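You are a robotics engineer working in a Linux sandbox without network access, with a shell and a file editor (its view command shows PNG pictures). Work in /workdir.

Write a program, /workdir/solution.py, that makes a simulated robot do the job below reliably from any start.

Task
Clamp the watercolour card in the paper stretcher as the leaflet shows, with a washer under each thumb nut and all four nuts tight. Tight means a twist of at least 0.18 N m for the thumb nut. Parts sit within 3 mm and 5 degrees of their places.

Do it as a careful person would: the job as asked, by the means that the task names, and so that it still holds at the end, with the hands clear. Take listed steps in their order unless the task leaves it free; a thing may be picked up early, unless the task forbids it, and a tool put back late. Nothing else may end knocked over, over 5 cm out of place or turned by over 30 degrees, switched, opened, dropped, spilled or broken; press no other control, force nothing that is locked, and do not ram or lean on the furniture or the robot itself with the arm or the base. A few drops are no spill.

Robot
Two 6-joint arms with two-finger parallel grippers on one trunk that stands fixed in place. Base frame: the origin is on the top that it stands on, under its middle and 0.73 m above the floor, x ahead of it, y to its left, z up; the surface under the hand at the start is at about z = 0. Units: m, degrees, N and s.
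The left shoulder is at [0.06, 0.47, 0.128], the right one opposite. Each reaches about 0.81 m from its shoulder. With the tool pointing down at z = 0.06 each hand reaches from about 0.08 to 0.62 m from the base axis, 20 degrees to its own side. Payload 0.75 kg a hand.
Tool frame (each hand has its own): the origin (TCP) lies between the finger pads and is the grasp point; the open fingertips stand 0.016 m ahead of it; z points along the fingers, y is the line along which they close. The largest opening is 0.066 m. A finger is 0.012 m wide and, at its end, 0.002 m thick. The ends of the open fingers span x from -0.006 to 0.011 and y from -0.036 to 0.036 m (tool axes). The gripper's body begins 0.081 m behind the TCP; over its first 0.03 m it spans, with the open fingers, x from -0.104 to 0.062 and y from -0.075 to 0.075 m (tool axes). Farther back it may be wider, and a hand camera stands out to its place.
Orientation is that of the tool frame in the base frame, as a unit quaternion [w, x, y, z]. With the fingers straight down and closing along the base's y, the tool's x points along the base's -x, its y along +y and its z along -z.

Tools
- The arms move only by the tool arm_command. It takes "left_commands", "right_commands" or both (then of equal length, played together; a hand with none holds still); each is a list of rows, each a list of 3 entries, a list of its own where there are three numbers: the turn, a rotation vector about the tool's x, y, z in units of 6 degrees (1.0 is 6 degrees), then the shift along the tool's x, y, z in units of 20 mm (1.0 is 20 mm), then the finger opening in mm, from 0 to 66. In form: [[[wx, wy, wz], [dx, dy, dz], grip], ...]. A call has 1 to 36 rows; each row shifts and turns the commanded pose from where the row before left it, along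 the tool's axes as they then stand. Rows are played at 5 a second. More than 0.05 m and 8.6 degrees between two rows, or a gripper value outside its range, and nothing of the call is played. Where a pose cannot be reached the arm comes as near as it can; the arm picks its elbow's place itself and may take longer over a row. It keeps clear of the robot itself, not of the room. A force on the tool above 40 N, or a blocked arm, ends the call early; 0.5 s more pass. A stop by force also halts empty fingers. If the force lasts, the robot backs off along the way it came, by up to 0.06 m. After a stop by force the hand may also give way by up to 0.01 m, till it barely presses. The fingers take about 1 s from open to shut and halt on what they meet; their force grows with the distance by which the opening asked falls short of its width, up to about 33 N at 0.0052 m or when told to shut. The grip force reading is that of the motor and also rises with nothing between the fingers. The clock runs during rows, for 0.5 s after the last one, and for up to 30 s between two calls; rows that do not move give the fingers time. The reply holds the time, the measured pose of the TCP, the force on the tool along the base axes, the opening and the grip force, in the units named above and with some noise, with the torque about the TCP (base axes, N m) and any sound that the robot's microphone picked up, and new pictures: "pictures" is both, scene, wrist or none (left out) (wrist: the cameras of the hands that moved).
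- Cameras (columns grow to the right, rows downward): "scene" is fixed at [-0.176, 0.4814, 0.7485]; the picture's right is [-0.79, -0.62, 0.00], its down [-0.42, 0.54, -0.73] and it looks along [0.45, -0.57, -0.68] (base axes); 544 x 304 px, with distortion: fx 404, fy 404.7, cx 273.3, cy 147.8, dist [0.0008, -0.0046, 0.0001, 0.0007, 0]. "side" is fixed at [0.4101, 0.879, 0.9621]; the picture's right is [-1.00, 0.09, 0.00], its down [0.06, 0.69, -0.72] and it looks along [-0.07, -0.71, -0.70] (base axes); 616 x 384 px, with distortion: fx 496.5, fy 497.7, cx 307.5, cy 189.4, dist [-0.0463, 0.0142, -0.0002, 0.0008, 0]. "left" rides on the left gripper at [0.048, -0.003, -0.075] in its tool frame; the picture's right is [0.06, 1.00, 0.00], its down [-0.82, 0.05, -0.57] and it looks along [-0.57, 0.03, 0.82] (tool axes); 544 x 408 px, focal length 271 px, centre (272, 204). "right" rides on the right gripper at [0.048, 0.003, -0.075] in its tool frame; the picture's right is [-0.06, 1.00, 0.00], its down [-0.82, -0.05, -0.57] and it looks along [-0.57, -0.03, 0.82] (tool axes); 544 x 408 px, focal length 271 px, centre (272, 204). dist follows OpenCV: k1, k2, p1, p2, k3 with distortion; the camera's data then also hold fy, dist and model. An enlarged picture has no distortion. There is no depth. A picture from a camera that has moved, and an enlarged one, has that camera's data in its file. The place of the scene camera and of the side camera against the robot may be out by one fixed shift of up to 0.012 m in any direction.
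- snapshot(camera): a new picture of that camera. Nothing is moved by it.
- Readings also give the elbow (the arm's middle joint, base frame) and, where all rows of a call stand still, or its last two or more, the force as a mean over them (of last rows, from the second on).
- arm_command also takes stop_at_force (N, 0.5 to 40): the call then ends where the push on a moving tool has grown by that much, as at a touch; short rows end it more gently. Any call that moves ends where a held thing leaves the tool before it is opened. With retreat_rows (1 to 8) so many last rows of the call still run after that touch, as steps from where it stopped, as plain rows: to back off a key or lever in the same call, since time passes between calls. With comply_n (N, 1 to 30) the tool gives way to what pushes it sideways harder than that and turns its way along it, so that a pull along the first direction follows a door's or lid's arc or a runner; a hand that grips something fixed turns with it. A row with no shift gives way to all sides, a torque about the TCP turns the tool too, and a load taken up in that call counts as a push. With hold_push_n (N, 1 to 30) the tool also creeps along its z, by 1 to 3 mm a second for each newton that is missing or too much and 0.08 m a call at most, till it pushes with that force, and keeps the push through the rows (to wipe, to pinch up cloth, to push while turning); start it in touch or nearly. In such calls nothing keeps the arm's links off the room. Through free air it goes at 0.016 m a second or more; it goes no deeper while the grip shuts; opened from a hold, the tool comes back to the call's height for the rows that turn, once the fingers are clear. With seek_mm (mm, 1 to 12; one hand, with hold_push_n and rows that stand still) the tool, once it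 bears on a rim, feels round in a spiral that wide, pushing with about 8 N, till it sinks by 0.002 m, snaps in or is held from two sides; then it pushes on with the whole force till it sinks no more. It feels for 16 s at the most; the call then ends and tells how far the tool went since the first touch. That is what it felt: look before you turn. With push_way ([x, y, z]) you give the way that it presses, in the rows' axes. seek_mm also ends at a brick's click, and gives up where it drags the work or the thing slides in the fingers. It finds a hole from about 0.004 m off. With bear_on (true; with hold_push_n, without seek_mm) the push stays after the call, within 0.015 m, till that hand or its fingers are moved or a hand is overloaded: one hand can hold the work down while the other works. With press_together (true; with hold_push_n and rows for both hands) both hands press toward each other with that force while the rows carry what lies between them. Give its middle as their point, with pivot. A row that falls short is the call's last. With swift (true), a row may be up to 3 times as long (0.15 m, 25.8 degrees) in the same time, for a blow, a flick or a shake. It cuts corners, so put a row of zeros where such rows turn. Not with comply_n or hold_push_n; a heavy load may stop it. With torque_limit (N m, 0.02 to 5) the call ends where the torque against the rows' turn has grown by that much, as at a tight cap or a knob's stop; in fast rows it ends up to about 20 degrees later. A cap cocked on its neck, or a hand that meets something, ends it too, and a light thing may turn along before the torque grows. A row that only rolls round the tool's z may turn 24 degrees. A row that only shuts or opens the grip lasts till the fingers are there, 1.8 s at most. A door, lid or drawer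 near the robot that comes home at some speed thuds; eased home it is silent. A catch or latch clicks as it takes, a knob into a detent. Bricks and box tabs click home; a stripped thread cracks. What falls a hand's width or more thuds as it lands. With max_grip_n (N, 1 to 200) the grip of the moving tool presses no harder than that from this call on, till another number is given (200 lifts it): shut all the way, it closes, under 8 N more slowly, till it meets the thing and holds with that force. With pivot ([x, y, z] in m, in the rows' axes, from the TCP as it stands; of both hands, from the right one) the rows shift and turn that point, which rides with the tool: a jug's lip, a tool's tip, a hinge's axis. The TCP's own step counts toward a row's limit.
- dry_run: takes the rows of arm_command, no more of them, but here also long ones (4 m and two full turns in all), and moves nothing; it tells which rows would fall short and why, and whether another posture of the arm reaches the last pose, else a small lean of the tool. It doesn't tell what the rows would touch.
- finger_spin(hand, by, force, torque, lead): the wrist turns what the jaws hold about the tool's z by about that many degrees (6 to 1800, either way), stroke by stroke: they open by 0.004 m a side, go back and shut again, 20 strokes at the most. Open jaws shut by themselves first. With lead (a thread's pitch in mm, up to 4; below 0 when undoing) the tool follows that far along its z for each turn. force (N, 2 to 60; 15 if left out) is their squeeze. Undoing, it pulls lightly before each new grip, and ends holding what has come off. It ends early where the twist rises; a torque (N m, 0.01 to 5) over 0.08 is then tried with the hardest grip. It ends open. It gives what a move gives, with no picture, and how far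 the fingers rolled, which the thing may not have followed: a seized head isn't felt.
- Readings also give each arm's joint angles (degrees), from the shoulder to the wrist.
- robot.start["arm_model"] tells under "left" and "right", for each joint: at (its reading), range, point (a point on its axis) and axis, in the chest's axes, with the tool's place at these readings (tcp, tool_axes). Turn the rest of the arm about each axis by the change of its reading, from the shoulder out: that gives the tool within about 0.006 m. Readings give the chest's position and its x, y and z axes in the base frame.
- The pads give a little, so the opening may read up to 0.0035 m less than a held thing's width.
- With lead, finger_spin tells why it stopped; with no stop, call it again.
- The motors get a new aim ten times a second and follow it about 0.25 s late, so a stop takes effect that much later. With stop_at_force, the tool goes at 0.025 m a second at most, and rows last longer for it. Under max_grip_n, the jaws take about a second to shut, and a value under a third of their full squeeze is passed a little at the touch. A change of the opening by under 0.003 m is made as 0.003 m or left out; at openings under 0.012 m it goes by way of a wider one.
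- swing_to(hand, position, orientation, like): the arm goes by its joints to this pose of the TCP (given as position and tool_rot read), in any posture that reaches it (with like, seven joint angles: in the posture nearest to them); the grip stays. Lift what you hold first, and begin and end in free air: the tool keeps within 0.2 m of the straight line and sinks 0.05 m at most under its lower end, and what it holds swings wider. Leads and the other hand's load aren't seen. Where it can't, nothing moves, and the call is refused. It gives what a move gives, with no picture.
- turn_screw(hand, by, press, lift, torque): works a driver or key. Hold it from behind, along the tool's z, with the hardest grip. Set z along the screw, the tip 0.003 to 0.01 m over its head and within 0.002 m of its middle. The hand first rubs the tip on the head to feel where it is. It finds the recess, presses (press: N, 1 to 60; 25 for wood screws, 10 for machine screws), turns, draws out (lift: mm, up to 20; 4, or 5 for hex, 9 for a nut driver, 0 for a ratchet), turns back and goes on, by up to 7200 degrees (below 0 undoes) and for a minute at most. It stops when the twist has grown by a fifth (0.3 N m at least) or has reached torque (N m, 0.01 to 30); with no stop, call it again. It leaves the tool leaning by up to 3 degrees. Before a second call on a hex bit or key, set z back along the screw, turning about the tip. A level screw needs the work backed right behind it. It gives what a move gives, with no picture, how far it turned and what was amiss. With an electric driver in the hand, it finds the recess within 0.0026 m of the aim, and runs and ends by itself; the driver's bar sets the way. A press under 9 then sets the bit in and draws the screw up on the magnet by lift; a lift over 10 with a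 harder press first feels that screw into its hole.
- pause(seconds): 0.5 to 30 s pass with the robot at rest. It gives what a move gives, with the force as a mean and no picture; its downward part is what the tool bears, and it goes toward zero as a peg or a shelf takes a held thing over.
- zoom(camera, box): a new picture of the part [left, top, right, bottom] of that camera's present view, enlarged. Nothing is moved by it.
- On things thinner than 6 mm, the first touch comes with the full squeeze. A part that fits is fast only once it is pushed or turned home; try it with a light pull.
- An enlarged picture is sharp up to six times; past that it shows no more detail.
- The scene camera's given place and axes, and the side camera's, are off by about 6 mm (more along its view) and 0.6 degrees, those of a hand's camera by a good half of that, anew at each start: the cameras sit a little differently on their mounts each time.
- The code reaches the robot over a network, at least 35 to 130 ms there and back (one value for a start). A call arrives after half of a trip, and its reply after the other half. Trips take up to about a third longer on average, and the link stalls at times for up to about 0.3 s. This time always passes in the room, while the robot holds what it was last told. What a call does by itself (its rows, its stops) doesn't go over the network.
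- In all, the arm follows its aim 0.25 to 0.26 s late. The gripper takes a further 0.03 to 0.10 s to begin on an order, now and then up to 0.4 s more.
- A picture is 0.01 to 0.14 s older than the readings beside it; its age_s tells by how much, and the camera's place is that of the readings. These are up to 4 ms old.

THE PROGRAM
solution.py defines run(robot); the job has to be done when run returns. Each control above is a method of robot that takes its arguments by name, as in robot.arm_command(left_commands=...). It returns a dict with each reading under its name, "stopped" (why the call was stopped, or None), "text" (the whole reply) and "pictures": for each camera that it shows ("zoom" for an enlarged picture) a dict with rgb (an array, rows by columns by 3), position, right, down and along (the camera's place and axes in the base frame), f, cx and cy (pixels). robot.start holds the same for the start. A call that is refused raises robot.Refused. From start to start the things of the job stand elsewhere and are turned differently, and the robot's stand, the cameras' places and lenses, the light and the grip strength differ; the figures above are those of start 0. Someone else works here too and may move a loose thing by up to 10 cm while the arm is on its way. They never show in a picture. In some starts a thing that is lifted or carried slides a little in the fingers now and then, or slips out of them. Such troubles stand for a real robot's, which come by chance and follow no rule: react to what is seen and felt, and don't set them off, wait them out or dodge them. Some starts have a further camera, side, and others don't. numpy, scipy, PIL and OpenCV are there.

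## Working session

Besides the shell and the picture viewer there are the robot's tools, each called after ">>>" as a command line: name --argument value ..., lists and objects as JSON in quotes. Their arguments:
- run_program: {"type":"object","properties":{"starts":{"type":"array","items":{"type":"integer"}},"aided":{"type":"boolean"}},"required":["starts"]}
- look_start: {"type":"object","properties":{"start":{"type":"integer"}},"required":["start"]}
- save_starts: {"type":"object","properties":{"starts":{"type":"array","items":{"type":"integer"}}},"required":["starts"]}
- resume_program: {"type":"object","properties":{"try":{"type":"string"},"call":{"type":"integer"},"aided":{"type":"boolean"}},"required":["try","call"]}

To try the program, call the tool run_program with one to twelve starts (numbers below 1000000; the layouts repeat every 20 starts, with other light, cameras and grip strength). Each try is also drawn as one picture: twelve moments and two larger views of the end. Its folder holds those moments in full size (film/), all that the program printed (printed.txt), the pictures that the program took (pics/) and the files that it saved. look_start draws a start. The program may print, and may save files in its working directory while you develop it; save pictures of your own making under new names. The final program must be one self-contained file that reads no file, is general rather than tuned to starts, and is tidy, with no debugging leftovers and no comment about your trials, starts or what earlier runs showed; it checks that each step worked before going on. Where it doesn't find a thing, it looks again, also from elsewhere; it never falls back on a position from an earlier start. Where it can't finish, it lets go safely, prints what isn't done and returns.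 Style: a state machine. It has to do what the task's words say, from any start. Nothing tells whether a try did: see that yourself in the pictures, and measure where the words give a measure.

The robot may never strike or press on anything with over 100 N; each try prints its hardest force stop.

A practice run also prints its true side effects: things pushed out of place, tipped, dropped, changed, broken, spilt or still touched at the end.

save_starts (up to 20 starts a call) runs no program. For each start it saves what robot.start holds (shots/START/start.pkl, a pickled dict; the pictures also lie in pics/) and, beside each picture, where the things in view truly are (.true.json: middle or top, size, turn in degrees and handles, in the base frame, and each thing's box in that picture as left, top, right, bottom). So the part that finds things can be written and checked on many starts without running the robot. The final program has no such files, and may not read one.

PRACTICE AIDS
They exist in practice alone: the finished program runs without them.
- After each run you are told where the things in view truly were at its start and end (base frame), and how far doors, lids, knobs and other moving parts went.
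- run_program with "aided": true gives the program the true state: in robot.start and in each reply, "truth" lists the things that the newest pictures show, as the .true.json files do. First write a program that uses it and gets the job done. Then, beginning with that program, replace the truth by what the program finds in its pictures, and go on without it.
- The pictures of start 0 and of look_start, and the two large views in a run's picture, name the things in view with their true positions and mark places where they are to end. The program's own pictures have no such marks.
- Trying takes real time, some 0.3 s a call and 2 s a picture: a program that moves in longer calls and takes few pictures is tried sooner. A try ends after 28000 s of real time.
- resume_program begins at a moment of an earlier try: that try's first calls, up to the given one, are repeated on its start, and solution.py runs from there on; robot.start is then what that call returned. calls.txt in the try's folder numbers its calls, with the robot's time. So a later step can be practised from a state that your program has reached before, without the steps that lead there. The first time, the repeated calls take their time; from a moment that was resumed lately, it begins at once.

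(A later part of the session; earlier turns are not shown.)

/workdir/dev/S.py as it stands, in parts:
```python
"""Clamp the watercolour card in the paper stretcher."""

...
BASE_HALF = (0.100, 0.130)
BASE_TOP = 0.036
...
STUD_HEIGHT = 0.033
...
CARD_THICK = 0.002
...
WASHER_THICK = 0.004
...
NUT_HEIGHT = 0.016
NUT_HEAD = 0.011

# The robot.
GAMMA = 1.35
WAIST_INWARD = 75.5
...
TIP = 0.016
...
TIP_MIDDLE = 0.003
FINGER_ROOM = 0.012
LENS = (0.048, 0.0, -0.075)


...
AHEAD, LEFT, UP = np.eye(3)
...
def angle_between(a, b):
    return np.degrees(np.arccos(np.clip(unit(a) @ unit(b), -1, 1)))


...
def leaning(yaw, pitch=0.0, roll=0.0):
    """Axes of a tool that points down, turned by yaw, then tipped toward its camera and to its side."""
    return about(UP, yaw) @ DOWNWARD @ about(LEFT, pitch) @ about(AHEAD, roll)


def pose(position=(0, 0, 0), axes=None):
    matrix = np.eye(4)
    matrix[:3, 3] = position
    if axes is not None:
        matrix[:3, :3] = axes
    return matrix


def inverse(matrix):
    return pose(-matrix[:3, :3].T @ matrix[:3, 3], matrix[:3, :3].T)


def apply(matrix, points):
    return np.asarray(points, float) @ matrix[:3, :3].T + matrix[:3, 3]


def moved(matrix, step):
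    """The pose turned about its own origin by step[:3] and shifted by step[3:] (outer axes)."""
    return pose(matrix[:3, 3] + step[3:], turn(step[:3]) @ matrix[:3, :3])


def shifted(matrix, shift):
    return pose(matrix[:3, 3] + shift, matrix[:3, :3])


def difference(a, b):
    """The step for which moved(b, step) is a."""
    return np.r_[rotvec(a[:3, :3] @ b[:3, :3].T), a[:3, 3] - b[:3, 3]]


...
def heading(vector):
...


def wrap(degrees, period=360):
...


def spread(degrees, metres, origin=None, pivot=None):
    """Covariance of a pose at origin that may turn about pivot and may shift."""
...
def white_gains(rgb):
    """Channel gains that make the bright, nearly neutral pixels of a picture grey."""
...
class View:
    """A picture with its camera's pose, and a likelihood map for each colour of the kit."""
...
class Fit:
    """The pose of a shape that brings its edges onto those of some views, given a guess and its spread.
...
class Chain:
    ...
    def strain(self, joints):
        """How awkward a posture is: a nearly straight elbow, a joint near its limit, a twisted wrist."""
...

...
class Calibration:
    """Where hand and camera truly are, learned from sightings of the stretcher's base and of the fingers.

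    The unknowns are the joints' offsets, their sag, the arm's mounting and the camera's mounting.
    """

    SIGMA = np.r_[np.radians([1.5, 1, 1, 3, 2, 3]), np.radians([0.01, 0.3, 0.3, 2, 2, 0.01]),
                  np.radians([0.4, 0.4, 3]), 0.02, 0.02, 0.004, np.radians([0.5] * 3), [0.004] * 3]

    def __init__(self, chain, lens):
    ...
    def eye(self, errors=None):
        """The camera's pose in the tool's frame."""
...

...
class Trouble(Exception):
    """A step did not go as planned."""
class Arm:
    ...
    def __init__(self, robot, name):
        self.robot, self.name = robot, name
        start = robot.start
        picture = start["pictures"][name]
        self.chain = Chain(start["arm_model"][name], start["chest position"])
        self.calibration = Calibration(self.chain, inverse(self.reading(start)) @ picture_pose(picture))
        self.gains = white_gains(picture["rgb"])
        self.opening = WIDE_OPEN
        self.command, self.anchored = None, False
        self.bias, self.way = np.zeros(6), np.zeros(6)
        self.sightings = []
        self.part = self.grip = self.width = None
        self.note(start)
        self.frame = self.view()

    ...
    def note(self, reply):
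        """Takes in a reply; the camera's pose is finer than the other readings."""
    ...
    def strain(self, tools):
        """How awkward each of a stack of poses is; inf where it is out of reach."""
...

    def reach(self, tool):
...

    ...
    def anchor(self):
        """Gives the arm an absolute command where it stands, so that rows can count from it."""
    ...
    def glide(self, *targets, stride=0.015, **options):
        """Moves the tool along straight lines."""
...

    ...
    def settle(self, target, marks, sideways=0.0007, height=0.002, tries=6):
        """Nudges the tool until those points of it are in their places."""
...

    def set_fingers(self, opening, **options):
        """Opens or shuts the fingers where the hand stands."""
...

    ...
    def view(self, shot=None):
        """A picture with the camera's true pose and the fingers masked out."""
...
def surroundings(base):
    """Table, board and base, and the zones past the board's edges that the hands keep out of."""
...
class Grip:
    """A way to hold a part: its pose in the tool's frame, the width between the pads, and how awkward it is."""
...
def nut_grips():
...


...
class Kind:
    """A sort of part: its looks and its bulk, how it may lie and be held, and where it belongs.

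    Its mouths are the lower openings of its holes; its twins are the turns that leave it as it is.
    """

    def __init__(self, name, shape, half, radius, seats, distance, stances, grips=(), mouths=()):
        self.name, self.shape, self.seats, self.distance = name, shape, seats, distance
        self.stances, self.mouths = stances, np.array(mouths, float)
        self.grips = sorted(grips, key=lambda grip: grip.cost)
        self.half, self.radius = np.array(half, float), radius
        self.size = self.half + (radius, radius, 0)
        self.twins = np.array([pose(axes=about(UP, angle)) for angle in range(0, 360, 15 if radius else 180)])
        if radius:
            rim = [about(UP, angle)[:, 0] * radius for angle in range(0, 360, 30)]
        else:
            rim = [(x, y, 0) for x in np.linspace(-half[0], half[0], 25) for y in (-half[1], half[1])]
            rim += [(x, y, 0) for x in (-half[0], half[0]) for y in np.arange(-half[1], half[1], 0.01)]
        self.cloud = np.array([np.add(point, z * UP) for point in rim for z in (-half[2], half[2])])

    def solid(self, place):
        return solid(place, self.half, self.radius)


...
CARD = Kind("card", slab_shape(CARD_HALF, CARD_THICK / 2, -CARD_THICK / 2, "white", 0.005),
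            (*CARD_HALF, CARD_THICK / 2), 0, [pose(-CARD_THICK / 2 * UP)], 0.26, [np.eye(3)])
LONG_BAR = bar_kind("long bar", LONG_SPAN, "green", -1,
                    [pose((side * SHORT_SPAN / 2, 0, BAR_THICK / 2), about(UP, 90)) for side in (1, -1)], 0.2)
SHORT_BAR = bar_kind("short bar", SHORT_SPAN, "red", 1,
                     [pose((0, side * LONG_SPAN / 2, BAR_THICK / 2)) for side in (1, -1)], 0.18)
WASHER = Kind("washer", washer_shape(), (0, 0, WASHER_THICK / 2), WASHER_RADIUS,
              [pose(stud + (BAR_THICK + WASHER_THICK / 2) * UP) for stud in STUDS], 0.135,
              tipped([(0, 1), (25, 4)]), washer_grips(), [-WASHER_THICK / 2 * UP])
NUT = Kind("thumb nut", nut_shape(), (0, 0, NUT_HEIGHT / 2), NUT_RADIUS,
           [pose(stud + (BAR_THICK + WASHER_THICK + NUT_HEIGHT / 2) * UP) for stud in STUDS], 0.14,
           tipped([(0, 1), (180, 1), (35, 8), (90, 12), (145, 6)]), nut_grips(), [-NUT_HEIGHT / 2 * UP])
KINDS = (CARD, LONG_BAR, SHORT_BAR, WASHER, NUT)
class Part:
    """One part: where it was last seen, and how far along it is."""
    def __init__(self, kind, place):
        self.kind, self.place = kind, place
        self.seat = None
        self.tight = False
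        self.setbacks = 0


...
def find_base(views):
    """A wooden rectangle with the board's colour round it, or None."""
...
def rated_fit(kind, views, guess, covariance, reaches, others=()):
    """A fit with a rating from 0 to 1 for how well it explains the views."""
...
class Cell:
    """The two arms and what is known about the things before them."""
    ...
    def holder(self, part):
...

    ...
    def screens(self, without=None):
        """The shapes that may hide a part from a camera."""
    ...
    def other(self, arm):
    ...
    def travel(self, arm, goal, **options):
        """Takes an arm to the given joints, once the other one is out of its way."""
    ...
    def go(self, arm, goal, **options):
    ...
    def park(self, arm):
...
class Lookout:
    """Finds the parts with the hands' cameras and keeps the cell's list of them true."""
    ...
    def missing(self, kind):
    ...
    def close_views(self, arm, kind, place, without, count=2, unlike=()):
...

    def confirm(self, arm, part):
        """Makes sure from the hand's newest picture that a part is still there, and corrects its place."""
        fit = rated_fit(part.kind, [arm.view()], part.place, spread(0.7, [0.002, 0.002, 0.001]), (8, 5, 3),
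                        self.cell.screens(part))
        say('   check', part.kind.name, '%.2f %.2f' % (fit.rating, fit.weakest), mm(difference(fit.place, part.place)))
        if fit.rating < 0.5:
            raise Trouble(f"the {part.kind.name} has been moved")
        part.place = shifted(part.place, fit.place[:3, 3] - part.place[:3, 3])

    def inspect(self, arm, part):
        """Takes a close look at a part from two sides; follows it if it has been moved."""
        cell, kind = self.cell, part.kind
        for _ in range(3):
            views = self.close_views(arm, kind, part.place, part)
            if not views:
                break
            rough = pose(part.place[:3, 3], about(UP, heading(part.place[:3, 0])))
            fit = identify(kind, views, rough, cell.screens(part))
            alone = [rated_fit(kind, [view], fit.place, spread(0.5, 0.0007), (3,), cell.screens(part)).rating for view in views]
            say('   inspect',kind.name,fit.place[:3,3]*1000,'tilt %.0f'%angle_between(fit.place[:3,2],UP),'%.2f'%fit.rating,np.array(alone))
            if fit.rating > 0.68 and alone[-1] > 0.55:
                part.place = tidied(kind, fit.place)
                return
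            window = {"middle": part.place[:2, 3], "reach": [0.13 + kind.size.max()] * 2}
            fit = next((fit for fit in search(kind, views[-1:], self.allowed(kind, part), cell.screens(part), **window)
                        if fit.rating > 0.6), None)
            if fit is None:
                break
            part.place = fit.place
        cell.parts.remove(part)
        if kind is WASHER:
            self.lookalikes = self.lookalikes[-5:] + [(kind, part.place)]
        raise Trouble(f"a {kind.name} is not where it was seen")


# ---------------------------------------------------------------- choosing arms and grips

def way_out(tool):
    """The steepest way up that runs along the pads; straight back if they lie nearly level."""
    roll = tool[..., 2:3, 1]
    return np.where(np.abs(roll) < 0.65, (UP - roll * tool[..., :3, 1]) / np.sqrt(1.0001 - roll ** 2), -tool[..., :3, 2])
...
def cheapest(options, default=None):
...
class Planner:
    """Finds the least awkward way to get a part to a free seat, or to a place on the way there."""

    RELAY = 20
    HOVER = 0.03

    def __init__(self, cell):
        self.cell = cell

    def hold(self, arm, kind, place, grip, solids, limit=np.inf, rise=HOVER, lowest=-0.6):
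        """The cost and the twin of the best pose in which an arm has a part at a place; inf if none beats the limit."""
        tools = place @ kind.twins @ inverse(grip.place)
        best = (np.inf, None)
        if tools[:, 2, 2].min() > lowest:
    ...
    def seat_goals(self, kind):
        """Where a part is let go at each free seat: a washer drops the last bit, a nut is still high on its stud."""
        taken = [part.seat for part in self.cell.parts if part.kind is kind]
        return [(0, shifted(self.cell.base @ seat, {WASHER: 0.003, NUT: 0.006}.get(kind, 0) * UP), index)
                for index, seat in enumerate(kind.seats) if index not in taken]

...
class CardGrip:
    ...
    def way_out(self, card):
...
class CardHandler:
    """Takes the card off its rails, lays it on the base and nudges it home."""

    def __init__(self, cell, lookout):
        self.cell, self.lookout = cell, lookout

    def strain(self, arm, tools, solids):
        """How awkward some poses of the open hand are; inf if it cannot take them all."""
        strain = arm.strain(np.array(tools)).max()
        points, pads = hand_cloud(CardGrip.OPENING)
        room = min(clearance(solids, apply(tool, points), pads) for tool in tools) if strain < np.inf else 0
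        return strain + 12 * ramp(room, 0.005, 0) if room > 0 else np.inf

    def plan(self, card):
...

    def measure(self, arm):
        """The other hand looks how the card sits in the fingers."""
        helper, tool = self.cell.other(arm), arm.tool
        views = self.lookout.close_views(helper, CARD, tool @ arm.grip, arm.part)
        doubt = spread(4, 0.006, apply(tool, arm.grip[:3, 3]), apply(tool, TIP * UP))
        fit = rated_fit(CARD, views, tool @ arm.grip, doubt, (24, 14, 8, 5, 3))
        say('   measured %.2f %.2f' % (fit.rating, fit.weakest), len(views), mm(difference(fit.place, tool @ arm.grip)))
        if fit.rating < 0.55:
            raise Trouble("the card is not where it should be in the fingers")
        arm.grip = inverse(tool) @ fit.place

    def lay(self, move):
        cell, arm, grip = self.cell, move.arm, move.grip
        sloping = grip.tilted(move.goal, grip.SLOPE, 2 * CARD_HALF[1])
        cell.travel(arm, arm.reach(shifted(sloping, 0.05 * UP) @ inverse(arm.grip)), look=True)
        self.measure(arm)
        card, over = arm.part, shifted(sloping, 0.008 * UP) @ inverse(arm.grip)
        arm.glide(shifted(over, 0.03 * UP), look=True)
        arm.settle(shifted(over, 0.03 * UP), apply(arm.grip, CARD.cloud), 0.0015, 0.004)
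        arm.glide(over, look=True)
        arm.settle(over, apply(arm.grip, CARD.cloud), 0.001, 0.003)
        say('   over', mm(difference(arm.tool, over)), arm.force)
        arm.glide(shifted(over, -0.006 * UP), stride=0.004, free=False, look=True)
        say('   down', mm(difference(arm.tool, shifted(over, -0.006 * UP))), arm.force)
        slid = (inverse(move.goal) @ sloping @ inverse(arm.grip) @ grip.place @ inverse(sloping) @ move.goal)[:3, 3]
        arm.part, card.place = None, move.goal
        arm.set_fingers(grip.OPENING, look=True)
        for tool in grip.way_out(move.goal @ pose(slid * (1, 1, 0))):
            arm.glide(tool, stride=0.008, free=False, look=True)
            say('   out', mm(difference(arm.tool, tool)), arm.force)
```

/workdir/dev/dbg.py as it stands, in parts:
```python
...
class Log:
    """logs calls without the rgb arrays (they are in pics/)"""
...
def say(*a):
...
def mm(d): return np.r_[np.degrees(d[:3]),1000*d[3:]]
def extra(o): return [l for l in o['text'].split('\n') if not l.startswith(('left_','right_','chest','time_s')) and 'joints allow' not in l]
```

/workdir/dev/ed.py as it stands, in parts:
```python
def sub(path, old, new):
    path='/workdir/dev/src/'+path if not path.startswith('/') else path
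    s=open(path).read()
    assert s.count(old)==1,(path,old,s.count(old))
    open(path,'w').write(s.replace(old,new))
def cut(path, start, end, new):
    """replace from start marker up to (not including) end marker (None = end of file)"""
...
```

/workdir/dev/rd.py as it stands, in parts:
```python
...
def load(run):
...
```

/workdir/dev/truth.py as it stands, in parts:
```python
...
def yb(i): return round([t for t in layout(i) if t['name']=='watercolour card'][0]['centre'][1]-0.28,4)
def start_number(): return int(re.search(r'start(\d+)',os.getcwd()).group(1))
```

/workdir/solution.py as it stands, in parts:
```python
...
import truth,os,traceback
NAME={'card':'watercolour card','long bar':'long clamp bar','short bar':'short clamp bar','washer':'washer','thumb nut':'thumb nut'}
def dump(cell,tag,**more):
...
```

```bash
cd /workdir; cat runs/018_start3/out.txt | cut -c1-220
```

```text
0.0015 [ 0.13 -0.12  0.12  0.38  0.7  -0.25] [0.1 1.6 1.9]
   TRUE down thumb nut est-true [-0.6  -0.28  0.25] yaw 60.1/18.0 tilt 0.2/0 [0.279, -0.17, 0.078] call 53
0.0015 [ 0.22 -0.08 -0.06  0.63  0.13  1.09] [ 0.4  1.6 -3.5]
   TRUE settled thumb nut est-true [-0.36 -0.83  0.58] yaw 59.9/18.0 tilt 0.2/0 [0.279, -0.17, 0.079] call 56
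-0.001 [-0.1   0.03 -0.03 -0.32 -0.46 -1.85] [ 0.6 -0.5  1. ]
   TRUE down thumb nut est-true [-0.33 -0.48  1.15] yaw 60.0/18.0 tilt 0.1/1 [0.278, -0.171, 0.073] call 57
-0.001 [ 0.22  0.06  0.08  0.14 -0.59  0.02] [-1.2  1.1 -3.4]
   TRUE settled thumb nut est-true [ 0.13 -0.56  0.02] yaw 60.1/18.0 tilt 0.2/0 [0.278, -0.171, 0.076] call 59
-0.003 [ 0.03 -0.11  0.16  0.12 -0.2   0.69] [-2.7 -3.8  2.4]
   TRUE down thumb nut est-true [ 0.14 -1.2   0.69] yaw 60.2/18.0 tilt 0.1/0 [0.278, -0.17, 0.074] call 60
-0.003 [ 0.03 -0.11  0.16  0.12 -0.2   0.69] [-2.7 -3.8  2.4]
   TRUE settled thumb nut est-true [ 0.14 -1.2   0.69] yaw 60.2/18.0 tilt 0.1/0 [0.278, -0.17, 0.074] call 60
-0.005 [-0.2  -0.02 -0.39 -0.14 -0.27 -1.49] [ 0.9 -0.7  5.6]
   TRUE down thumb nut est-true [-0.14 -0.3   0.52] yaw 59.6/18.0 tilt 0.2/0 [0.278, -0.171, 0.07] call 61
-0.007 [-0.2  -0.03 -0.38 -0.13 -0.27  0.52] [-2.2 -1.2  7.6]
   TRUE down thumb nut est-true [-0.13 -0.3   0.52] yaw 59.6/18.0 tilt 0.2/0 [0.278, -0.171, 0.07] call 62
-0.009 [-0.19 -0.03 -0.38 -0.13 -0.26  2.42] [-2.4 -1.4 10.1]
   TRUE down thumb nut est-true [-0.13 -0.28  0.43] yaw 59.6/18.0 tilt 0.2/0 [0.278, -0.171, 0.07] call 63
   TRUE released thumb nut est-true [ 0.25  0.3  -2.59] yaw 60.2/18.0 tilt 0.2/0 [0.278, -0.171, 0.07] call 64
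-155 -148.2375457460544
back [ 0.15 -0.31 -0.65  0.67  0.79  0.26] [ 0.7  1.7 -1.1] [ 0.08  0.01 -0.08] 185.3
   TRUE open thumb nut est-true [-0.49  0.33  0.33] yaw 25.4/18.0 tilt 0.0/0 [0.278, -0.171, 0.07] call 66
shut 0.0248 [ 1.2  1.9 -0.4] [0.04 0.14 0.  ]
turn None [ 0.23 -0.4   0.07  0.18 -0.72  0.43] 0.0248 [-0.3 -0.5 -1.5] [0.11 0.03 0.1 ] 191.6 []
   TRUE turned thumb nut est-true [0.26 1.32 0.42] yaw -74.9/-82.0 tilt 0.5/0 [0.278, -0.173, 0.07] call 68
turn None [-0.37  0.17 -0.39  0.71 -2.2  -0.37] 0.0248 [-2.3 -5.1 -0.2] [ 0.18 -0.06  0.12] 195.4 []
   TRUE turned thumb nut est-true [ 0.67 -0.27  0.63] yaw 4.6/-3.0 tilt 0.4/0 [0.278, -0.173, 0.069] call 69
turn None [-0.5   0.16  0.51 -2.46  1.53 -0.22] 0.0248 [ 0.5  0.2 -2. ] [-0.12  0.14  0.1 ] 199.2 []
   TRUE turned thumb nut est-true [-1.5  -0.56  0.77] yaw 85.5/77.0 tilt 0.5/0 [0.277, -0.169, 0.069] call 70
back [-0.63  0.48  0.24 -0.96  0.17 -5.65] [ 1.8  2.6 -1.1] [-0.01 -0.03 -0.06] 214.6
   TRUE open thumb nut est-true [ 0.28 -2.03 -0.85] yaw 24.9/77.0 tilt 0.1/0 [0.277, -0.169, 0.069] call 76
shut 0.0246 [0.2 1.8 4. ] [-0.03  0.01 -0.06]
turn None [-0.24  0.1   0.58  0.41  0.12 -1.26] 0.0234 [-2.2 -2.3 -2.8] [ 0.14 -0.1   0.14] 224.2 []
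   TRUE turned thumb nut est-true [-0.6   2.07 -1.06] yaw -74.4/-7.0 tilt 0.3/0 [0.279, -0.173, 0.069] call 78
turn None [ 0.12 -0.   -0.08  0.32 -1.81 -1.06] 0.0234 [ 3.2  3.4 -4.9] [ 0.12 -0.06  0.07] 228.1 []
   TRUE turned thumb nut est-true [ 1.32 -0.79 -0.86] yaw 5.0/72.0 tilt 0.1/0 [0.277, -0.172, 0.069] call 79
turn None [-0.99  0.56  0.56 -3.15 -1.02 -1.61] 0.0234 [-1.8 -4.   0.2] [-0.01  0.16  0.1 ] 231.9 []
   TRUE turned thumb nut est-true [-1.26 -1.21 -0.42] yaw 85.6/-27.0 tilt 1.1/0 [0.276, -0.171, 0.068] call 80
back [ 0.39 -0.33  0.04  1.36 -0.04  2.14] [ 2.8  4.9 -0.6] [ 0.01  0.09 -0.08] 247.3
   TRUE open thumb nut est-true [1.97 0.09 0.63] yaw 25.1/-27.0 tilt 0.2/0 [0.276, -0.171, 0.068] call 86
shut 0.0248 [ 3.2  6.1 -0.4] [-0.07  0.02  0.07]
turn None [-0.51  0.5   0.23 -1.11 -1.69 -0.01] 0.0248 [-3.4 -3.8  3.9] [-0.04  0.1   0.14] 255.3 []
   TRUE turned thumb nut est-true [ 0.79 -1.78  0.4 ] yaw -74.7/53.0 tilt 0.7/0 [0.276, -0.171, 0.068] call 88
turn None [-0.16  0.12  0.42 -3.67 -0.96 -0.13] 0.0248 [ 1.3 -0.2 -1. ] [0.13 0.07 0.09] 259.1 []
   TRUE turned thumb nut est-true [-2.69 -1.    0.27] yaw 5.4/-48.0 tilt 0.2/0 [0.277, -0.171, 0.068] call 89
turn None [ 0.03  0.08  0.79 -2.14  3.49 -0.6 ] 0.0234 [-3.  -1.1 -0.2] [ 0.   -0.04  0.12] 262.9 []
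   TRUE turned thumb nut est-true [-1.17  3.5   0.8 ] yaw 85.8/24.0 tilt 0.1/0 [0.277, -0.171, 0.067] call 90
back [-0.61  0.5  -0.35  0.04 -0.33 -4.44] [2.6 3.4 0.5] [ 0.08  0.   -0.11] 278.3
   TRUE open thumb nut est-true [0.86 0.84 1.64] yaw 25.3/24.0 tilt 0.4/0 [0.277, -0.171, 0.067] call 95
shut 0.025 [0.1 1.2 4.5] [-0.08  0.05  0.1 ]
turn None [-0.42  0.57  0.19 -0.4  -2.16  0.46] 0.0252 [-3.5 -4.6  3.4] [ 0.01 -0.01  0.12] 285.5 []
   TRUE turned thumb nut est-true [ 0.5  -2.24  1.07] yaw -74.8/-76.0 tilt 0.7/0 [0.277, -0.171, 0.067] call 97
turn None [-0.25  0.34  0.45 -3.38 -0.86 -0.31] 0.025 [-2.2 -2.   6.5] [0.   0.18 0.07] 289.3 []
   TRUE turned thumb nut est-true [-2.44 -0.92  0.3 ] yaw 5.5/4.0 tilt 0.4/0 [0.277, -0.171, 0.067] call 98
turn None [-0.15  0.21  0.68 -1.92  1.58 -0.32] 0.025 [-3.6 -1.9  4.5] [-0.16  0.09  0.13] 293.1 []
   TRUE turned thumb nut est-true [-0.97  1.55  0.28] yaw 85.7/85.0 tilt 0.3/0 [0.277, -0.171, 0.067] call 99
```

```bash
cd /workdir
cat > dev/src/80_hands.py <<'EOF'
# ---------------------------------------------------------------- taking and placing

class Handler:
    """The moves of a hand with a bar, a washer or a nut."""

    TIPS = np.array([TIP * UP])

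    def __init__(self, cell, lookout, planner):
        self.cell, self.lookout, self.planner = cell, lookout, planner

    def take(self, part, move):
        """Takes a part from where it lies, or from the other hand."""
        cell, arm, grip = self.cell, move.arm, move.grip
        giver = cell.holder(part)

        def grasp(back=0.0):
            tool = part.place @ move.twin @ inverse(grip.place)
            return shifted(tool, back * way_out(tool))

        arm.opening = grip.width + FINGER_ROOM
        cell.travel(arm, arm.reach(grasp(HOVER)), look=True, rest=2)
        self.lookout.confirm(arm, part)
        arm.glide(grasp(0.012), look=True)
        arm.settle(grasp(0.012), self.TIPS, 0.0015, 0.003)
        self.lookout.confirm(arm, part)
        arm.glide(grasp(), free=False, look=True)
        arm.settle(grasp(), self.TIPS, 0.002, 0.0012, tries=4)
        say('   at grasp', mm(difference(arm.tool, grasp())), arm.force)
        self.lookout.confirm(arm, part)
        held = inverse(arm.tool) @ part.place @ move.twin
        arm.set_fingers(0.0)
        say('   shut gap %.1f' % (1000 * arm.gap))
        if not -0.004 < arm.gap - grip.width < 0.003:
            raise Trouble(f"the fingers missed the {part.kind.name}")
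        if giver:
            self.release(giver)
        arm.part, arm.grip, arm.width = part, pose(held[:3, 3] * (1, 0, 1), grip.place[:3, :3]), grip.width
        over_base = (np.abs(apply(inverse(cell.base), part.place[:3, 3])[:2]) < BASE_HALF).all() and not giver
        arm.glide(shifted(arm.tool, (HOVER + 0.015 * over_base) * way_out(arm.tool)), look=True, rest=2)
        self.lookout.check_grip(arm)
        say(true(arm, 'lifted'))

    def bring(self, arm, goal, rise):
        """Takes the held part to some height over a place. Returns the twin that suits the arm there."""
        kind = arm.part.kind
        _, twin = self.planner.hold(arm, kind, goal, Grip(arm.grip, arm.width), self.cell.fixed[:1], rise=rise)
        if twin is None:
            raise Trouble(f"the {kind.name} cannot be put there as it is held")
        self.cell.travel(arm, arm.reach(shifted(goal @ twin, rise * UP) @ inverse(arm.grip)), look=True, rest=2)
        self.lookout.check_grip(arm)
        return twin

    def thread_on(self, arm, seat):
        """Lowers the held part over its studs, as far as it slides."""
        cell, kind = self.cell, arm.part.kind
        tips = STUD_HEIGHT - apply(kind.seats[seat], kind.mouths)[0, 2]
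        twin = self.bring(arm, cell.base @ kind.seats[seat], tips + 0.012)
        say(true(arm, 'brought'))

        def lower(height, sideways=None, **options):
            tool = shifted(cell.base @ kind.seats[seat] @ twin, (tips + height) * UP) @ inverse(arm.grip)
            arm.glide(tool, stride=0.005, free=height > 0, look=True)
            if sideways:
                arm.settle(tool, apply(arm.grip, kind.mouths), sideways, **options)
            say('   lower %.0f' % (1000 * height), mm(difference(arm.tool, tool)), arm.force, true(arm))

        def depth():
            self.lookout.check_grip(arm, keep=False)
            return cell.base[2, 3] + STUD_HEIGHT - apply(arm.part.place, kind.mouths)[:, 2].max()

        for attempt in range(4):
            if attempt:
                lower(0.012)
                self.lookout.check_grip(arm)
                self.lookout.measure_grip(arm)
            self.lookout.track_base([arm.view()])
            lower(0.004, 0.0007)
            lower(-0.001, 0.0006, tries=3)
            lower(-0.006)
            entered = depth()
            say('   depth %.1f' % (1000 * entered))
            if entered > 0.002:
                break
        else:
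            raise Trouble(f"the {kind.name} does not go onto its stud")
        lower(kind.drop - tips, 0.002, height=0.0015, tries=2) if False else lower(kind.drop - tips)
        say('   depth %.1f of %.1f' % (1000 * depth(), 1000 * tips))
        self.release(arm)

    def put_down(self, arm, goal):
        twin = self.bring(arm, goal, HOVER)
        for rise in (0.008, 0.0):
            tool = shifted(goal @ twin, rise * UP) @ inverse(arm.grip)
            arm.glide(tool, free=rise > 0, look=True)
            arm.settle(tool, self.TIPS, 0.003, 0.002, tries=2)
        say(true(arm, 'put down'))
        self.release(arm)

    def release(self, arm):
        arm.part.place, arm.part = arm.tool @ arm.grip, None
        arm.set_fingers(arm.width + FINGER_ROOM)
        arm.glide(shifted(arm.tool, HOVER * way_out(arm.tool)), rest=0)


EOF
cat > /tmp/e.py <<'EOF'
import sys; sys.path.insert(0,'/workdir/dev')
from ed import *
sub('80_hands.py','''        lower(kind.drop - tips, 0.002, height=0.0015, tries=2) if False else lower(kind.drop - tips)
''','''        lower(kind.drop - tips)
''')
sub('80_hands.py','''def lower(height, sideways=None, **options):''','''def lower(height, sideways=None, tries=6):''')
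sub('80_hands.py','''sideways, **options)''','''sideways, tries=tries)''')
sub('00_head.py','''FINGER_ROOM = 0.012
''','''FINGER_ROOM = 0.012
HOVER = 0.03
''')
sub('00_head.py','''NUT_HEAD = 0.011
''','''NUT_HEAD = 0.011
THREAD_PITCH = 0.001
THREAD_LENGTH = 0.006
''')
sub('75_plan.py','''    HOVER = 0.03
''','')
sub('75_plan.py','''{WASHER: 0.003, NUT: 0.006}.get(kind, 0) * UP''','''kind.drop * UP''')
sub('75_plan.py','''"""Where a part is let go at each free seat: a washer drops the last bit, a nut is still high on its stud."""''','''"""Where a part is let go at each free seat."""''')
sub('58_parts.py','''its twins are the turns that leave it as it is.
''','''its twins are the turns that leave it as it is;
    its drop is the height over its seat at which it is let go.
''')
sub('58_parts.py','''grips=(), mouths=()):''','''grips=(), mouths=(), drop=0.0):''')
sub('58_parts.py','''self.stances, self.mouths = stances, np.array(mouths, float)''','''self.stances, self.mouths, self.drop = stances, np.array(mouths, float), drop''')
sub('58_parts.py','''[-WASHER_THICK / 2 * UP])''','''[-WASHER_THICK / 2 * UP], 0.003)''')
sub('58_parts.py','''nut_grips(), [-NUT_HEIGHT / 2 * UP])''','''nut_grips(), [-NUT_HEIGHT / 2 * UP],
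           THREAD_LENGTH)''')
cut('72_eyes.py','    def confirm(','    def inspect(','''    def confirm(self, arm, part):
        """Makes sure from the hand's newest picture that a part is still there, and corrects its place."""
        fit = rated_fit(part.kind, [arm.view()], part.place, spread(0.7, [0.002, 0.002, 0.001]), (8, 5, 3),
                        self.cell.screens(part))
        say('   check', part.kind.name, '%.2f %.2f' % (fit.rating, fit.weakest), mm(difference(fit.place, part.place)), true(arm, part=part, place=fit.place))
        if fit.rating < 0.5 or fit.weakest < 0.2:
            raise Trouble(f"the {part.kind.name} has been moved")
        part.place = shifted(part.place, fit.place[:3, 3] - part.place[:3, 3])

    def check_grip(self, arm, keep=True):
        """Sees how the held part sits in the fingers. A passing strain is not kept as its grip."""
        kind, tool = arm.part.kind, arm.tool
        play = spread((3, 10, 3) if kind.radius else (2, 3, 1), (0.003, 0.0005, 0.003), arm.grip[:3, 3], TIP * UP)
        axes = np.kron(np.eye(2), tool[:3, :3])
        fit = rated_fit(kind, [arm.view()], tool @ arm.grip, axes @ play @ axes.T, (14, 8, 4, 3))
        say('   grip', kind.name, '%.2f %.2f %.2f' % (fit.rating, fit.support, fit.weakest), mm(difference(inverse(tool) @ fit.place, arm.grip)), 'gap %.1f' % (1000 * arm.gap))
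        if fit.rating < 0.45 or abs(arm.gap - arm.width) > 0.004:
            raise Trouble(f"the {kind.name} is not where it should be in the fingers")
        arm.part.place = fit.place
        if keep:
            arm.grip = inverse(tool) @ fit.place

    def measure_grip(self, arm):
        """The other hand looks how a part sits in the fingers."""
        part, tool = arm.part, arm.tool
        views = self.close_views(self.cell.other(arm), part.kind, tool @ arm.grip, part)
        doubt = spread(4, 0.006, apply(tool, arm.grip[:3, 3]), apply(tool, TIP * UP))
        own = [] if part.kind is CARD else [arm.view()]
        fit = rated_fit(part.kind, views + own, tool @ arm.grip, doubt, (24, 14, 8, 5, 3)[2 * len(own):])
        say('   measured %.2f %.2f' % (fit.rating, fit.weakest), len(views), mm(difference(fit.place, tool @ arm.grip)), true(arm, place=fit.place))
        if fit.rating < 0.55:
            raise Trouble(f"the {part.kind.name} is not where it should be in the fingers")
        part.place, arm.grip = fit.place, inverse(tool) @ fit.place

    def track_base(self, views):
        """Follows the base, which has some play between its cleats, and with it the parts on it."""
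        cell = self.cell
        fit = Fit(views, cell.base_shape, cell.base, spread((0.01, 0.01, 0.5), (0.0015, 0.0015, 0.0001)), (7, 4, 3),
                  [(part.kind.shape, part.place) for part in cell.parts])
        say('   base %.2f %.2f' % (fit.support, fit.weakest), fit.count, mm(difference(fit.place, cell.base)))
        if fit.support > 0.5:
            for part in cell.parts:
                if part.seat is not None:
                    part.place = fit.place @ inverse(cell.base) @ part.place
            cell.base = fit.place

    def seat_miss(self, arm, part, seat):
        """Looks at a part that was put on a seat. Returns how far its corners are from there, in the base's axes."""
        cell, kind = self.cell, part.kind
        views = self.close_views(arm, kind, cell.base @ kind.seats[seat], part)
        self.track_base(views)
        goal = cell.base @ kind.seats[seat]
        guess = shifted(goal, (kind is NUT and not part.tight) * THREAD_LENGTH * UP)
        doubt = spread((1, 1, 3), (0.005, 0.005, 0.001)) if kind is CARD else spread((3, 3, 0.5), (0.001, 0.001, 0.004))
        fit = rated_fit(kind, views, guess, doubt, (12, 7, 4, 3), cell.screens(part))
        say('   seated? %.2f %.2f' % (fit.rating, fit.weakest), len(views), mm(difference(fit.place, goal)), true(arm, part=part, place=fit.place))
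        if fit.rating < 0.55:
            raise Trouble(f"the {kind.name} is not at its place")
        part.place = fit.place
        return (apply(fit.place, kind.cloud) - apply(goal, kind.cloud)) @ cell.base[:3, :3]

''')
cut('82_card.py','    def measure(','    def lay(','')
sub('82_card.py','self.measure(arm)','self.lookout.measure_grip(arm)')
s=open('/workdir/dev/src/82_card.py').read().rstrip('\n')+'''

    def nudge(self, card):
        """Lays the open fingertips on the card and drags it to the middle of the recess."""
        cell, tips = self.cell, np.array([(0, side * self.SPREAD / 2, TIP) for side in (-1, 1)])
        goal = max((cell.base @ CARD.seats[0] @ twin for twin in CARD.twins), key=lambda goal: goal[:3, 0] @ card.place[:3, 0])
        touches = [pose(card.place[:3, 3] + CARD_THICK / 2 * UP, leaning(yaw)) @ pose((-TIP_MIDDLE, 0, -TIP))
                   for yaw in range(0, 360, 30)]
        _, arm, touch = cheapest((arm.strain(touch), arm, touch) for arm in cell.arms for touch in touches)
        arm.opening = self.SPREAD
        cell.travel(arm, arm.reach(shifted(touch, HOVER * UP)))
        arm.glide(shifted(touch, 0.004 * UP), look=True)
        arm.settle(shifted(touch, 0.004 * UP), tips, 0.003)
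        arm.glide(shifted(touch, -0.005 * UP), stride=0.004, free=False, look=True)
        shift = goal[:3, 3] - card.place[:3, 3]
        home = moved(arm.tool, np.r_[0, 0, difference(goal, card.place)[2], shift[:2], -0.004])
        say('   touch', mm(difference(arm.tool, touch)), arm.force)
        arm.glide(home, stride=0.003, free=False, look=True)
        arm.settle(home, tips, 0.0008, 0.01, tries=4)
        say('   dragged', mm(difference(arm.tool, home)), arm.force)
        arm.glide(shifted(arm.tool, HOVER * UP), rest=0)
        card.place = goal


'''
s=s.replace('''nudges it home."""

''','''nudges it home."""

    SPREAD = 0.05

''')
open('/workdir/dev/src/82_card.py','w').write(s)
EOF
python3 /tmp/e.py
cat > dev/src/85_nuts.py <<'EOF'
# ---------------------------------------------------------------- turning the nuts

class Tightener:
    """Turns a nut down its stud, stroke by stroke, and measures the twist at the end."""

    def __init__(self, cell, lookout):
        self.cell, self.lookout = cell, lookout

    def tighten(self, nut):
        nut.tight = True


EOF
cat > dev/src/90_job.py <<'EOF'
# ---------------------------------------------------------------- the job

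class Job:
    """The state machine. Each state is a method that returns the next one; trouble leads to recover."""

    SETBACKS_PER_PART = 8
    SETBACKS = 30
    SURVEYS = 6

    def __init__(self, robot):
        self.robot = robot
        self.cell = Cell(robot)
        self.lookout = Lookout(self.cell)
        self.planner = Planner(self.cell)
        self.hands = Handler(self.cell, self.lookout, self.planner)
        self.cards = CardHandler(self.cell, self.lookout)
        self.tightener = Tightener(self.cell, self.lookout)
        self.views = []
        self.part = self.move = self.trouble = None
        self.setbacks = self.surveys = 0

    def run(self, state):
        while state:
            say(enter(self, state))
            try:
                state = state()
            except (Trouble, self.robot.Refused) as trouble:
                say('TROUBLE', trouble)
                self.trouble, self.setbacks = trouble, self.setbacks + 1
                state = None if state == self.give_up else self.recover if self.setbacks < self.SETBACKS else self.give_up

    def locate(self):
        cell, pictures = self.cell, self.robot.start["pictures"]
        fixed = [View(pictures[name], white_gains(pictures[name]["rgb"])) for name in ("scene", "side") if name in pictures]
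        cell.base = find_base(fixed + [arm.view() for arm in cell.arms])
        cell.fixed = surroundings(cell.base)
        return self.calibrate

    def calibrate(self):
        for arm in self.cell.arms:
            shots = self.cell.calibrate(arm)
            say('   calibrated', arm.name, shots is not None, max(arm.calibration.miss(s) for s in arm.sightings))
            self.views += [arm.view(shot) for shot in shots or ()]
        return self.survey

    def survey(self):
        self.surveys += 1
        self.lookout.survey(self.views)
        self.views = []
        return self.choose

    def choose(self):
        """Picks the next part in the leaflet's order."""
        for kind in KINDS:
            waiting = [part for part in self.cell.parts if part.kind is kind and not part.done]
            if waiting:
                self.part = min(waiting, key=lambda part: (part.seat is None, part.setbacks, abs(part.place[1, 3])))
                if self.part.setbacks > self.SETBACKS_PER_PART:
                    return self.give_up
                return self.inspect if self.part.seat is None else self.verify
            if self.lookout.missing(kind):
                self.trouble = f"a {kind.name} was not found"
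                return self.survey if self.surveys < self.SURVEYS else self.give_up
        return self.finish

    def nearer_arm(self):
        return self.cell.left if self.part.place[1, 3] > 0 else self.cell.right

    def inspect(self):
        self.lookout.inspect(self.nearer_arm(), self.part)
        return self.plan

    def plan(self):
        self.move = (self.cards if self.part.kind is CARD else self.planner).plan(self.part)
        if self.move is None:
            raise Trouble(f"neither hand can get at the {self.part.kind.name}")
        say('   move', self.move.arm.name, 'cost %.0f' % self.move.cost, 'seat', self.move.seat, 'pitch %.0f' % angle_between(self.move.grip.place[:3, 2], -UP), self.move.grip.place[:3, 3] * 1000, self.move.goal[:3, 3] * 1000)
        return self.take

    def take(self):
        (self.cards if self.part.kind is CARD else self.hands).take(self.part, self.move)
        return self.seat if self.move.seat is not None else self.hold_out if self.move.aloft else self.put_down

    def hold_out(self):
        self.hands.bring(self.move.arm, self.move.goal, 0.0)
        self.lookout.measure_grip(self.move.arm)
        return self.plan

    def put_down(self):
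        self.hands.put_down(self.move.arm, self.move.goal)
        self.part.setbacks += 0.5
        return self.inspect

    def seat(self):
        if self.part.kind is CARD:
            self.cards.lay(self.move)
        else:
            self.hands.thread_on(self.move.arm, self.move.seat)
        self.part.seat = self.move.seat
        return self.verify

    def verify(self):
        """Looks whether the part is home."""
        part, seat = self.part, self.part.seat
        part.seat = None
        miss = self.lookout.seat_miss(self.nearer_arm(), part, seat)
        if part.kind is CARD:
            part.seat = seat
            if np.abs(miss[:, :2]).max() > 0.0024 or np.linalg.norm(miss.mean(0)) > 0.002:
                return self.nudge
        elif np.abs(miss[:, 2].mean() - THREAD_LENGTH / 2 * (part.kind is NUT)) > 0.002 + THREAD_LENGTH / 2 * (part.kind is NUT):
            raise Trouble(f"the {part.kind.name} is not all the way down")
        part.seat = seat
        if part.kind is NUT and not part.tight:
            return self.tighten
        part.done = True
        return self.choose

    def nudge(self):
        self.part.setbacks += 1
        self.cards.nudge(self.part)
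        return self.choose

    def tighten(self):
        self.tightener.tighten(self.part)
        return self.verify

    def recover(self):
        """Frees the hands and lifts them."""
        if self.part:
            self.part.setbacks += 1
        for arm in self.cell.arms:
            if not arm.anchored:
                arm.anchor()
            if arm.part:
                self.hands.release(arm)
            elif arm.tool[2, 3] < 0.1:
                arm.set_fingers(max(arm.opening, arm.gap + FINGER_ROOM * (arm.opening == 0)))
                arm.glide(shifted(arm.tool, HOVER * way_out(arm.tool)), rest=0)
        return self.choose

    def give_up(self):
        print("Not finished:", self.trouble)
        return self.finish

    def finish(self):
        for arm in self.cell.arms:
            self.cell.park(arm)
        return None


def run(robot):
    job = Job(robot)
    job.run(job.locate)
EOF
python3 - <<'EOF'
import sys; sys.path.insert(0,'/workdir/dev')
from ed import *
sub('58_parts.py','self.tight = False','self.tight = self.done = False')
EOF
cat > dev/build.py <<'EOF'
"""build.py [extra.py ...] [--lib|--final]: dev/src/*.py (+ extras) -> dev/S.py and solution.py"""
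import glob,sys
src=''.join(open(f).read() for f in sorted(glob.glob('/workdir/dev/src/*.py')))
src=src.rstrip('\n')+'\n'
open('/workdir/dev/S.py','w').write(src+'\ndef say(*a): pass\ndef true(*a,**k): return ""\ndef mm(d): return np.r_[np.degrees(d[:3]),1000*d[3:]]\n')
if '--final' in sys.argv:
    out=''.join(l for l in src.splitlines(True) if not l.strip().startswith('say('))
    compile(out,'solution.py','exec');open('/workdir/solution.py','w').write(out)
elif '--lib' not in sys.argv:
    open('/workdir/solution.py','w').write(src+''.join('\n\n'+open(f).read() for f in sys.argv[1:]))
EOF
cat > dev/xjob.py <<'EOF'
import sys; sys.path.insert(0,'/workdir/dev')
from dbg import *
import truth,os,glob,traceback
NAME={'card':'watercolour card','long bar':'long clamp bar','short bar':'short clamp bar','washer':'washer','thumb nut':'thumb nut'}
G={}
def dump(job):
    cell=job.cell;n=cell.robot.n
    d=dict(base=cell.base,base0=G['base0'],fixed=cell.fixed,start=G['start'],n=n,surveys=job.surveys,
      parts=[(p.kind.name,{k:v for k,v in vars(p).items() if k!='kind'}) for p in cell.parts],
      arms={a.name:dict(errors=a.calibration.errors,cov=a.calibration.covariance,part=cell.parts.index(a.part) if a.part else None,
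         **{k:getattr(a,k) for k in('opening','command','anchored','bias','way','sightings','grip','width','joints')}) for a in cell.arms})
    d['start']=os.path.abspath('log.pkl') if G['path'] is None else G['path']
    pickle.dump(d,open(f'ck_{n:03d}_{cell.robot.t:.1f}.pkl','wb'))
def restore(robot):
    K=truth.start_number();path=sorted(glob.glob(f'/workdir/runs/*_start{K}/ck_*_{robot.start["time_s"]:.1f}.pkl'))[-1];say('resumed',path)
    d=pickle.load(open(path,'rb'));now=robot.start;G['path']=d['start'];G['base0']=d['base0']
    robot.start=G['start']=pickle.load(open(d['start'],'rb'))[2];job=Job(robot);cell=job.cell;robot.n=d['n']
    cell.base=d['base'];cell.fixed=d['fixed'];job.surveys=d['surveys']
    for n,v in d['parts']:
        p=Part([k for k in KINDS if k.name==n][0],v['place']);vars(p).update(v);cell.parts.append(p)
    for a in cell.arms:
        s=dict(d['arms'][a.name]);a.calibration.errors=s.pop('errors');a.calibration.covariance=s.pop('cov');i=s.pop('part')
        a.note(now);vars(a).update(s);a.part=None if i is None else cell.parts[i]
    return job
def true(arm,tag='',part=None,place=None):
    part=part or arm.part;place=arm.tool@arm.grip if place is None else place
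    W=G['base0']@inverse(pose([0.36,truth.yb(truth.start_number()),BASE_TOP]))
    T=[t for t in arm.reply.get('truth') or [] if t['name']==NAME[part.kind.name]]
    if not T: return f'   {tag} #{arm.robot.n}'
    q=apply(inverse(W),place[:3,3]);t=min(T,key=lambda t:np.linalg.norm(q-t['centre']))
    yaw='' if part.kind.radius else 'dyaw %.1f'%wrap(heading(W[:3,:3].T@place[:3,0])-t['yaw'],90)
    return f"   {tag} TRUE err {(1000*(q-t['centre'])).round(1)} {yaw} tilt {angle_between(place[:3,2],UP):.0f}/{t['tilt']} {t['centre']} #{arm.robot.n}"
def enter(job,state):
    if job.cell.base is not None and 'base0' not in G: G['base0']=job.cell.base
    if state==job.choose or state==job.tighten: dump(job)
    p=job.part
    return f"[{job.robot.n} t={job.robot.t:.0f} r={time.time()-G['t0']:.0f} c={time.process_time():.0f}] {state.__name__.upper()} "+(f"{p.kind.name} {(p.place[:3,3]*1000).round()}" if p and state.__name__ in('inspect',) else '')
def run(robot):
    robot=Log(robot);G['t0']=time.time();G['path']=None;G['start']=robot.start
    try:
        if robot.start['time_s']>0: job=restore(robot);job.run(job.choose)
        else: job=Job(robot);job.run(job.locate)
    except Exception: say(traceback.format_exc());raise
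EOF
python3 - <<'EOF'
import sys; sys.path.insert(0,'/workdir/dev')
from ed import *
sub('/workdir/dev/dbg.py',"s.n=0\n","s.n=0;s.t=robot.start['time_s']\n")
sub('/workdir/dev/dbg.py',"s.n+=1\n","s.n+=1;s.t=out.get('time_s',s.t)\n")
EOF
python3 dev/build.py dev/xjob.py; python3 -c "import ast;ast.parse(open('solution.py').read())"; df -h /workdir | tail -1; du -sh runs
```

```text
/dev/vda        252G  3.1G   79G   4% /
1.7G	runs
```

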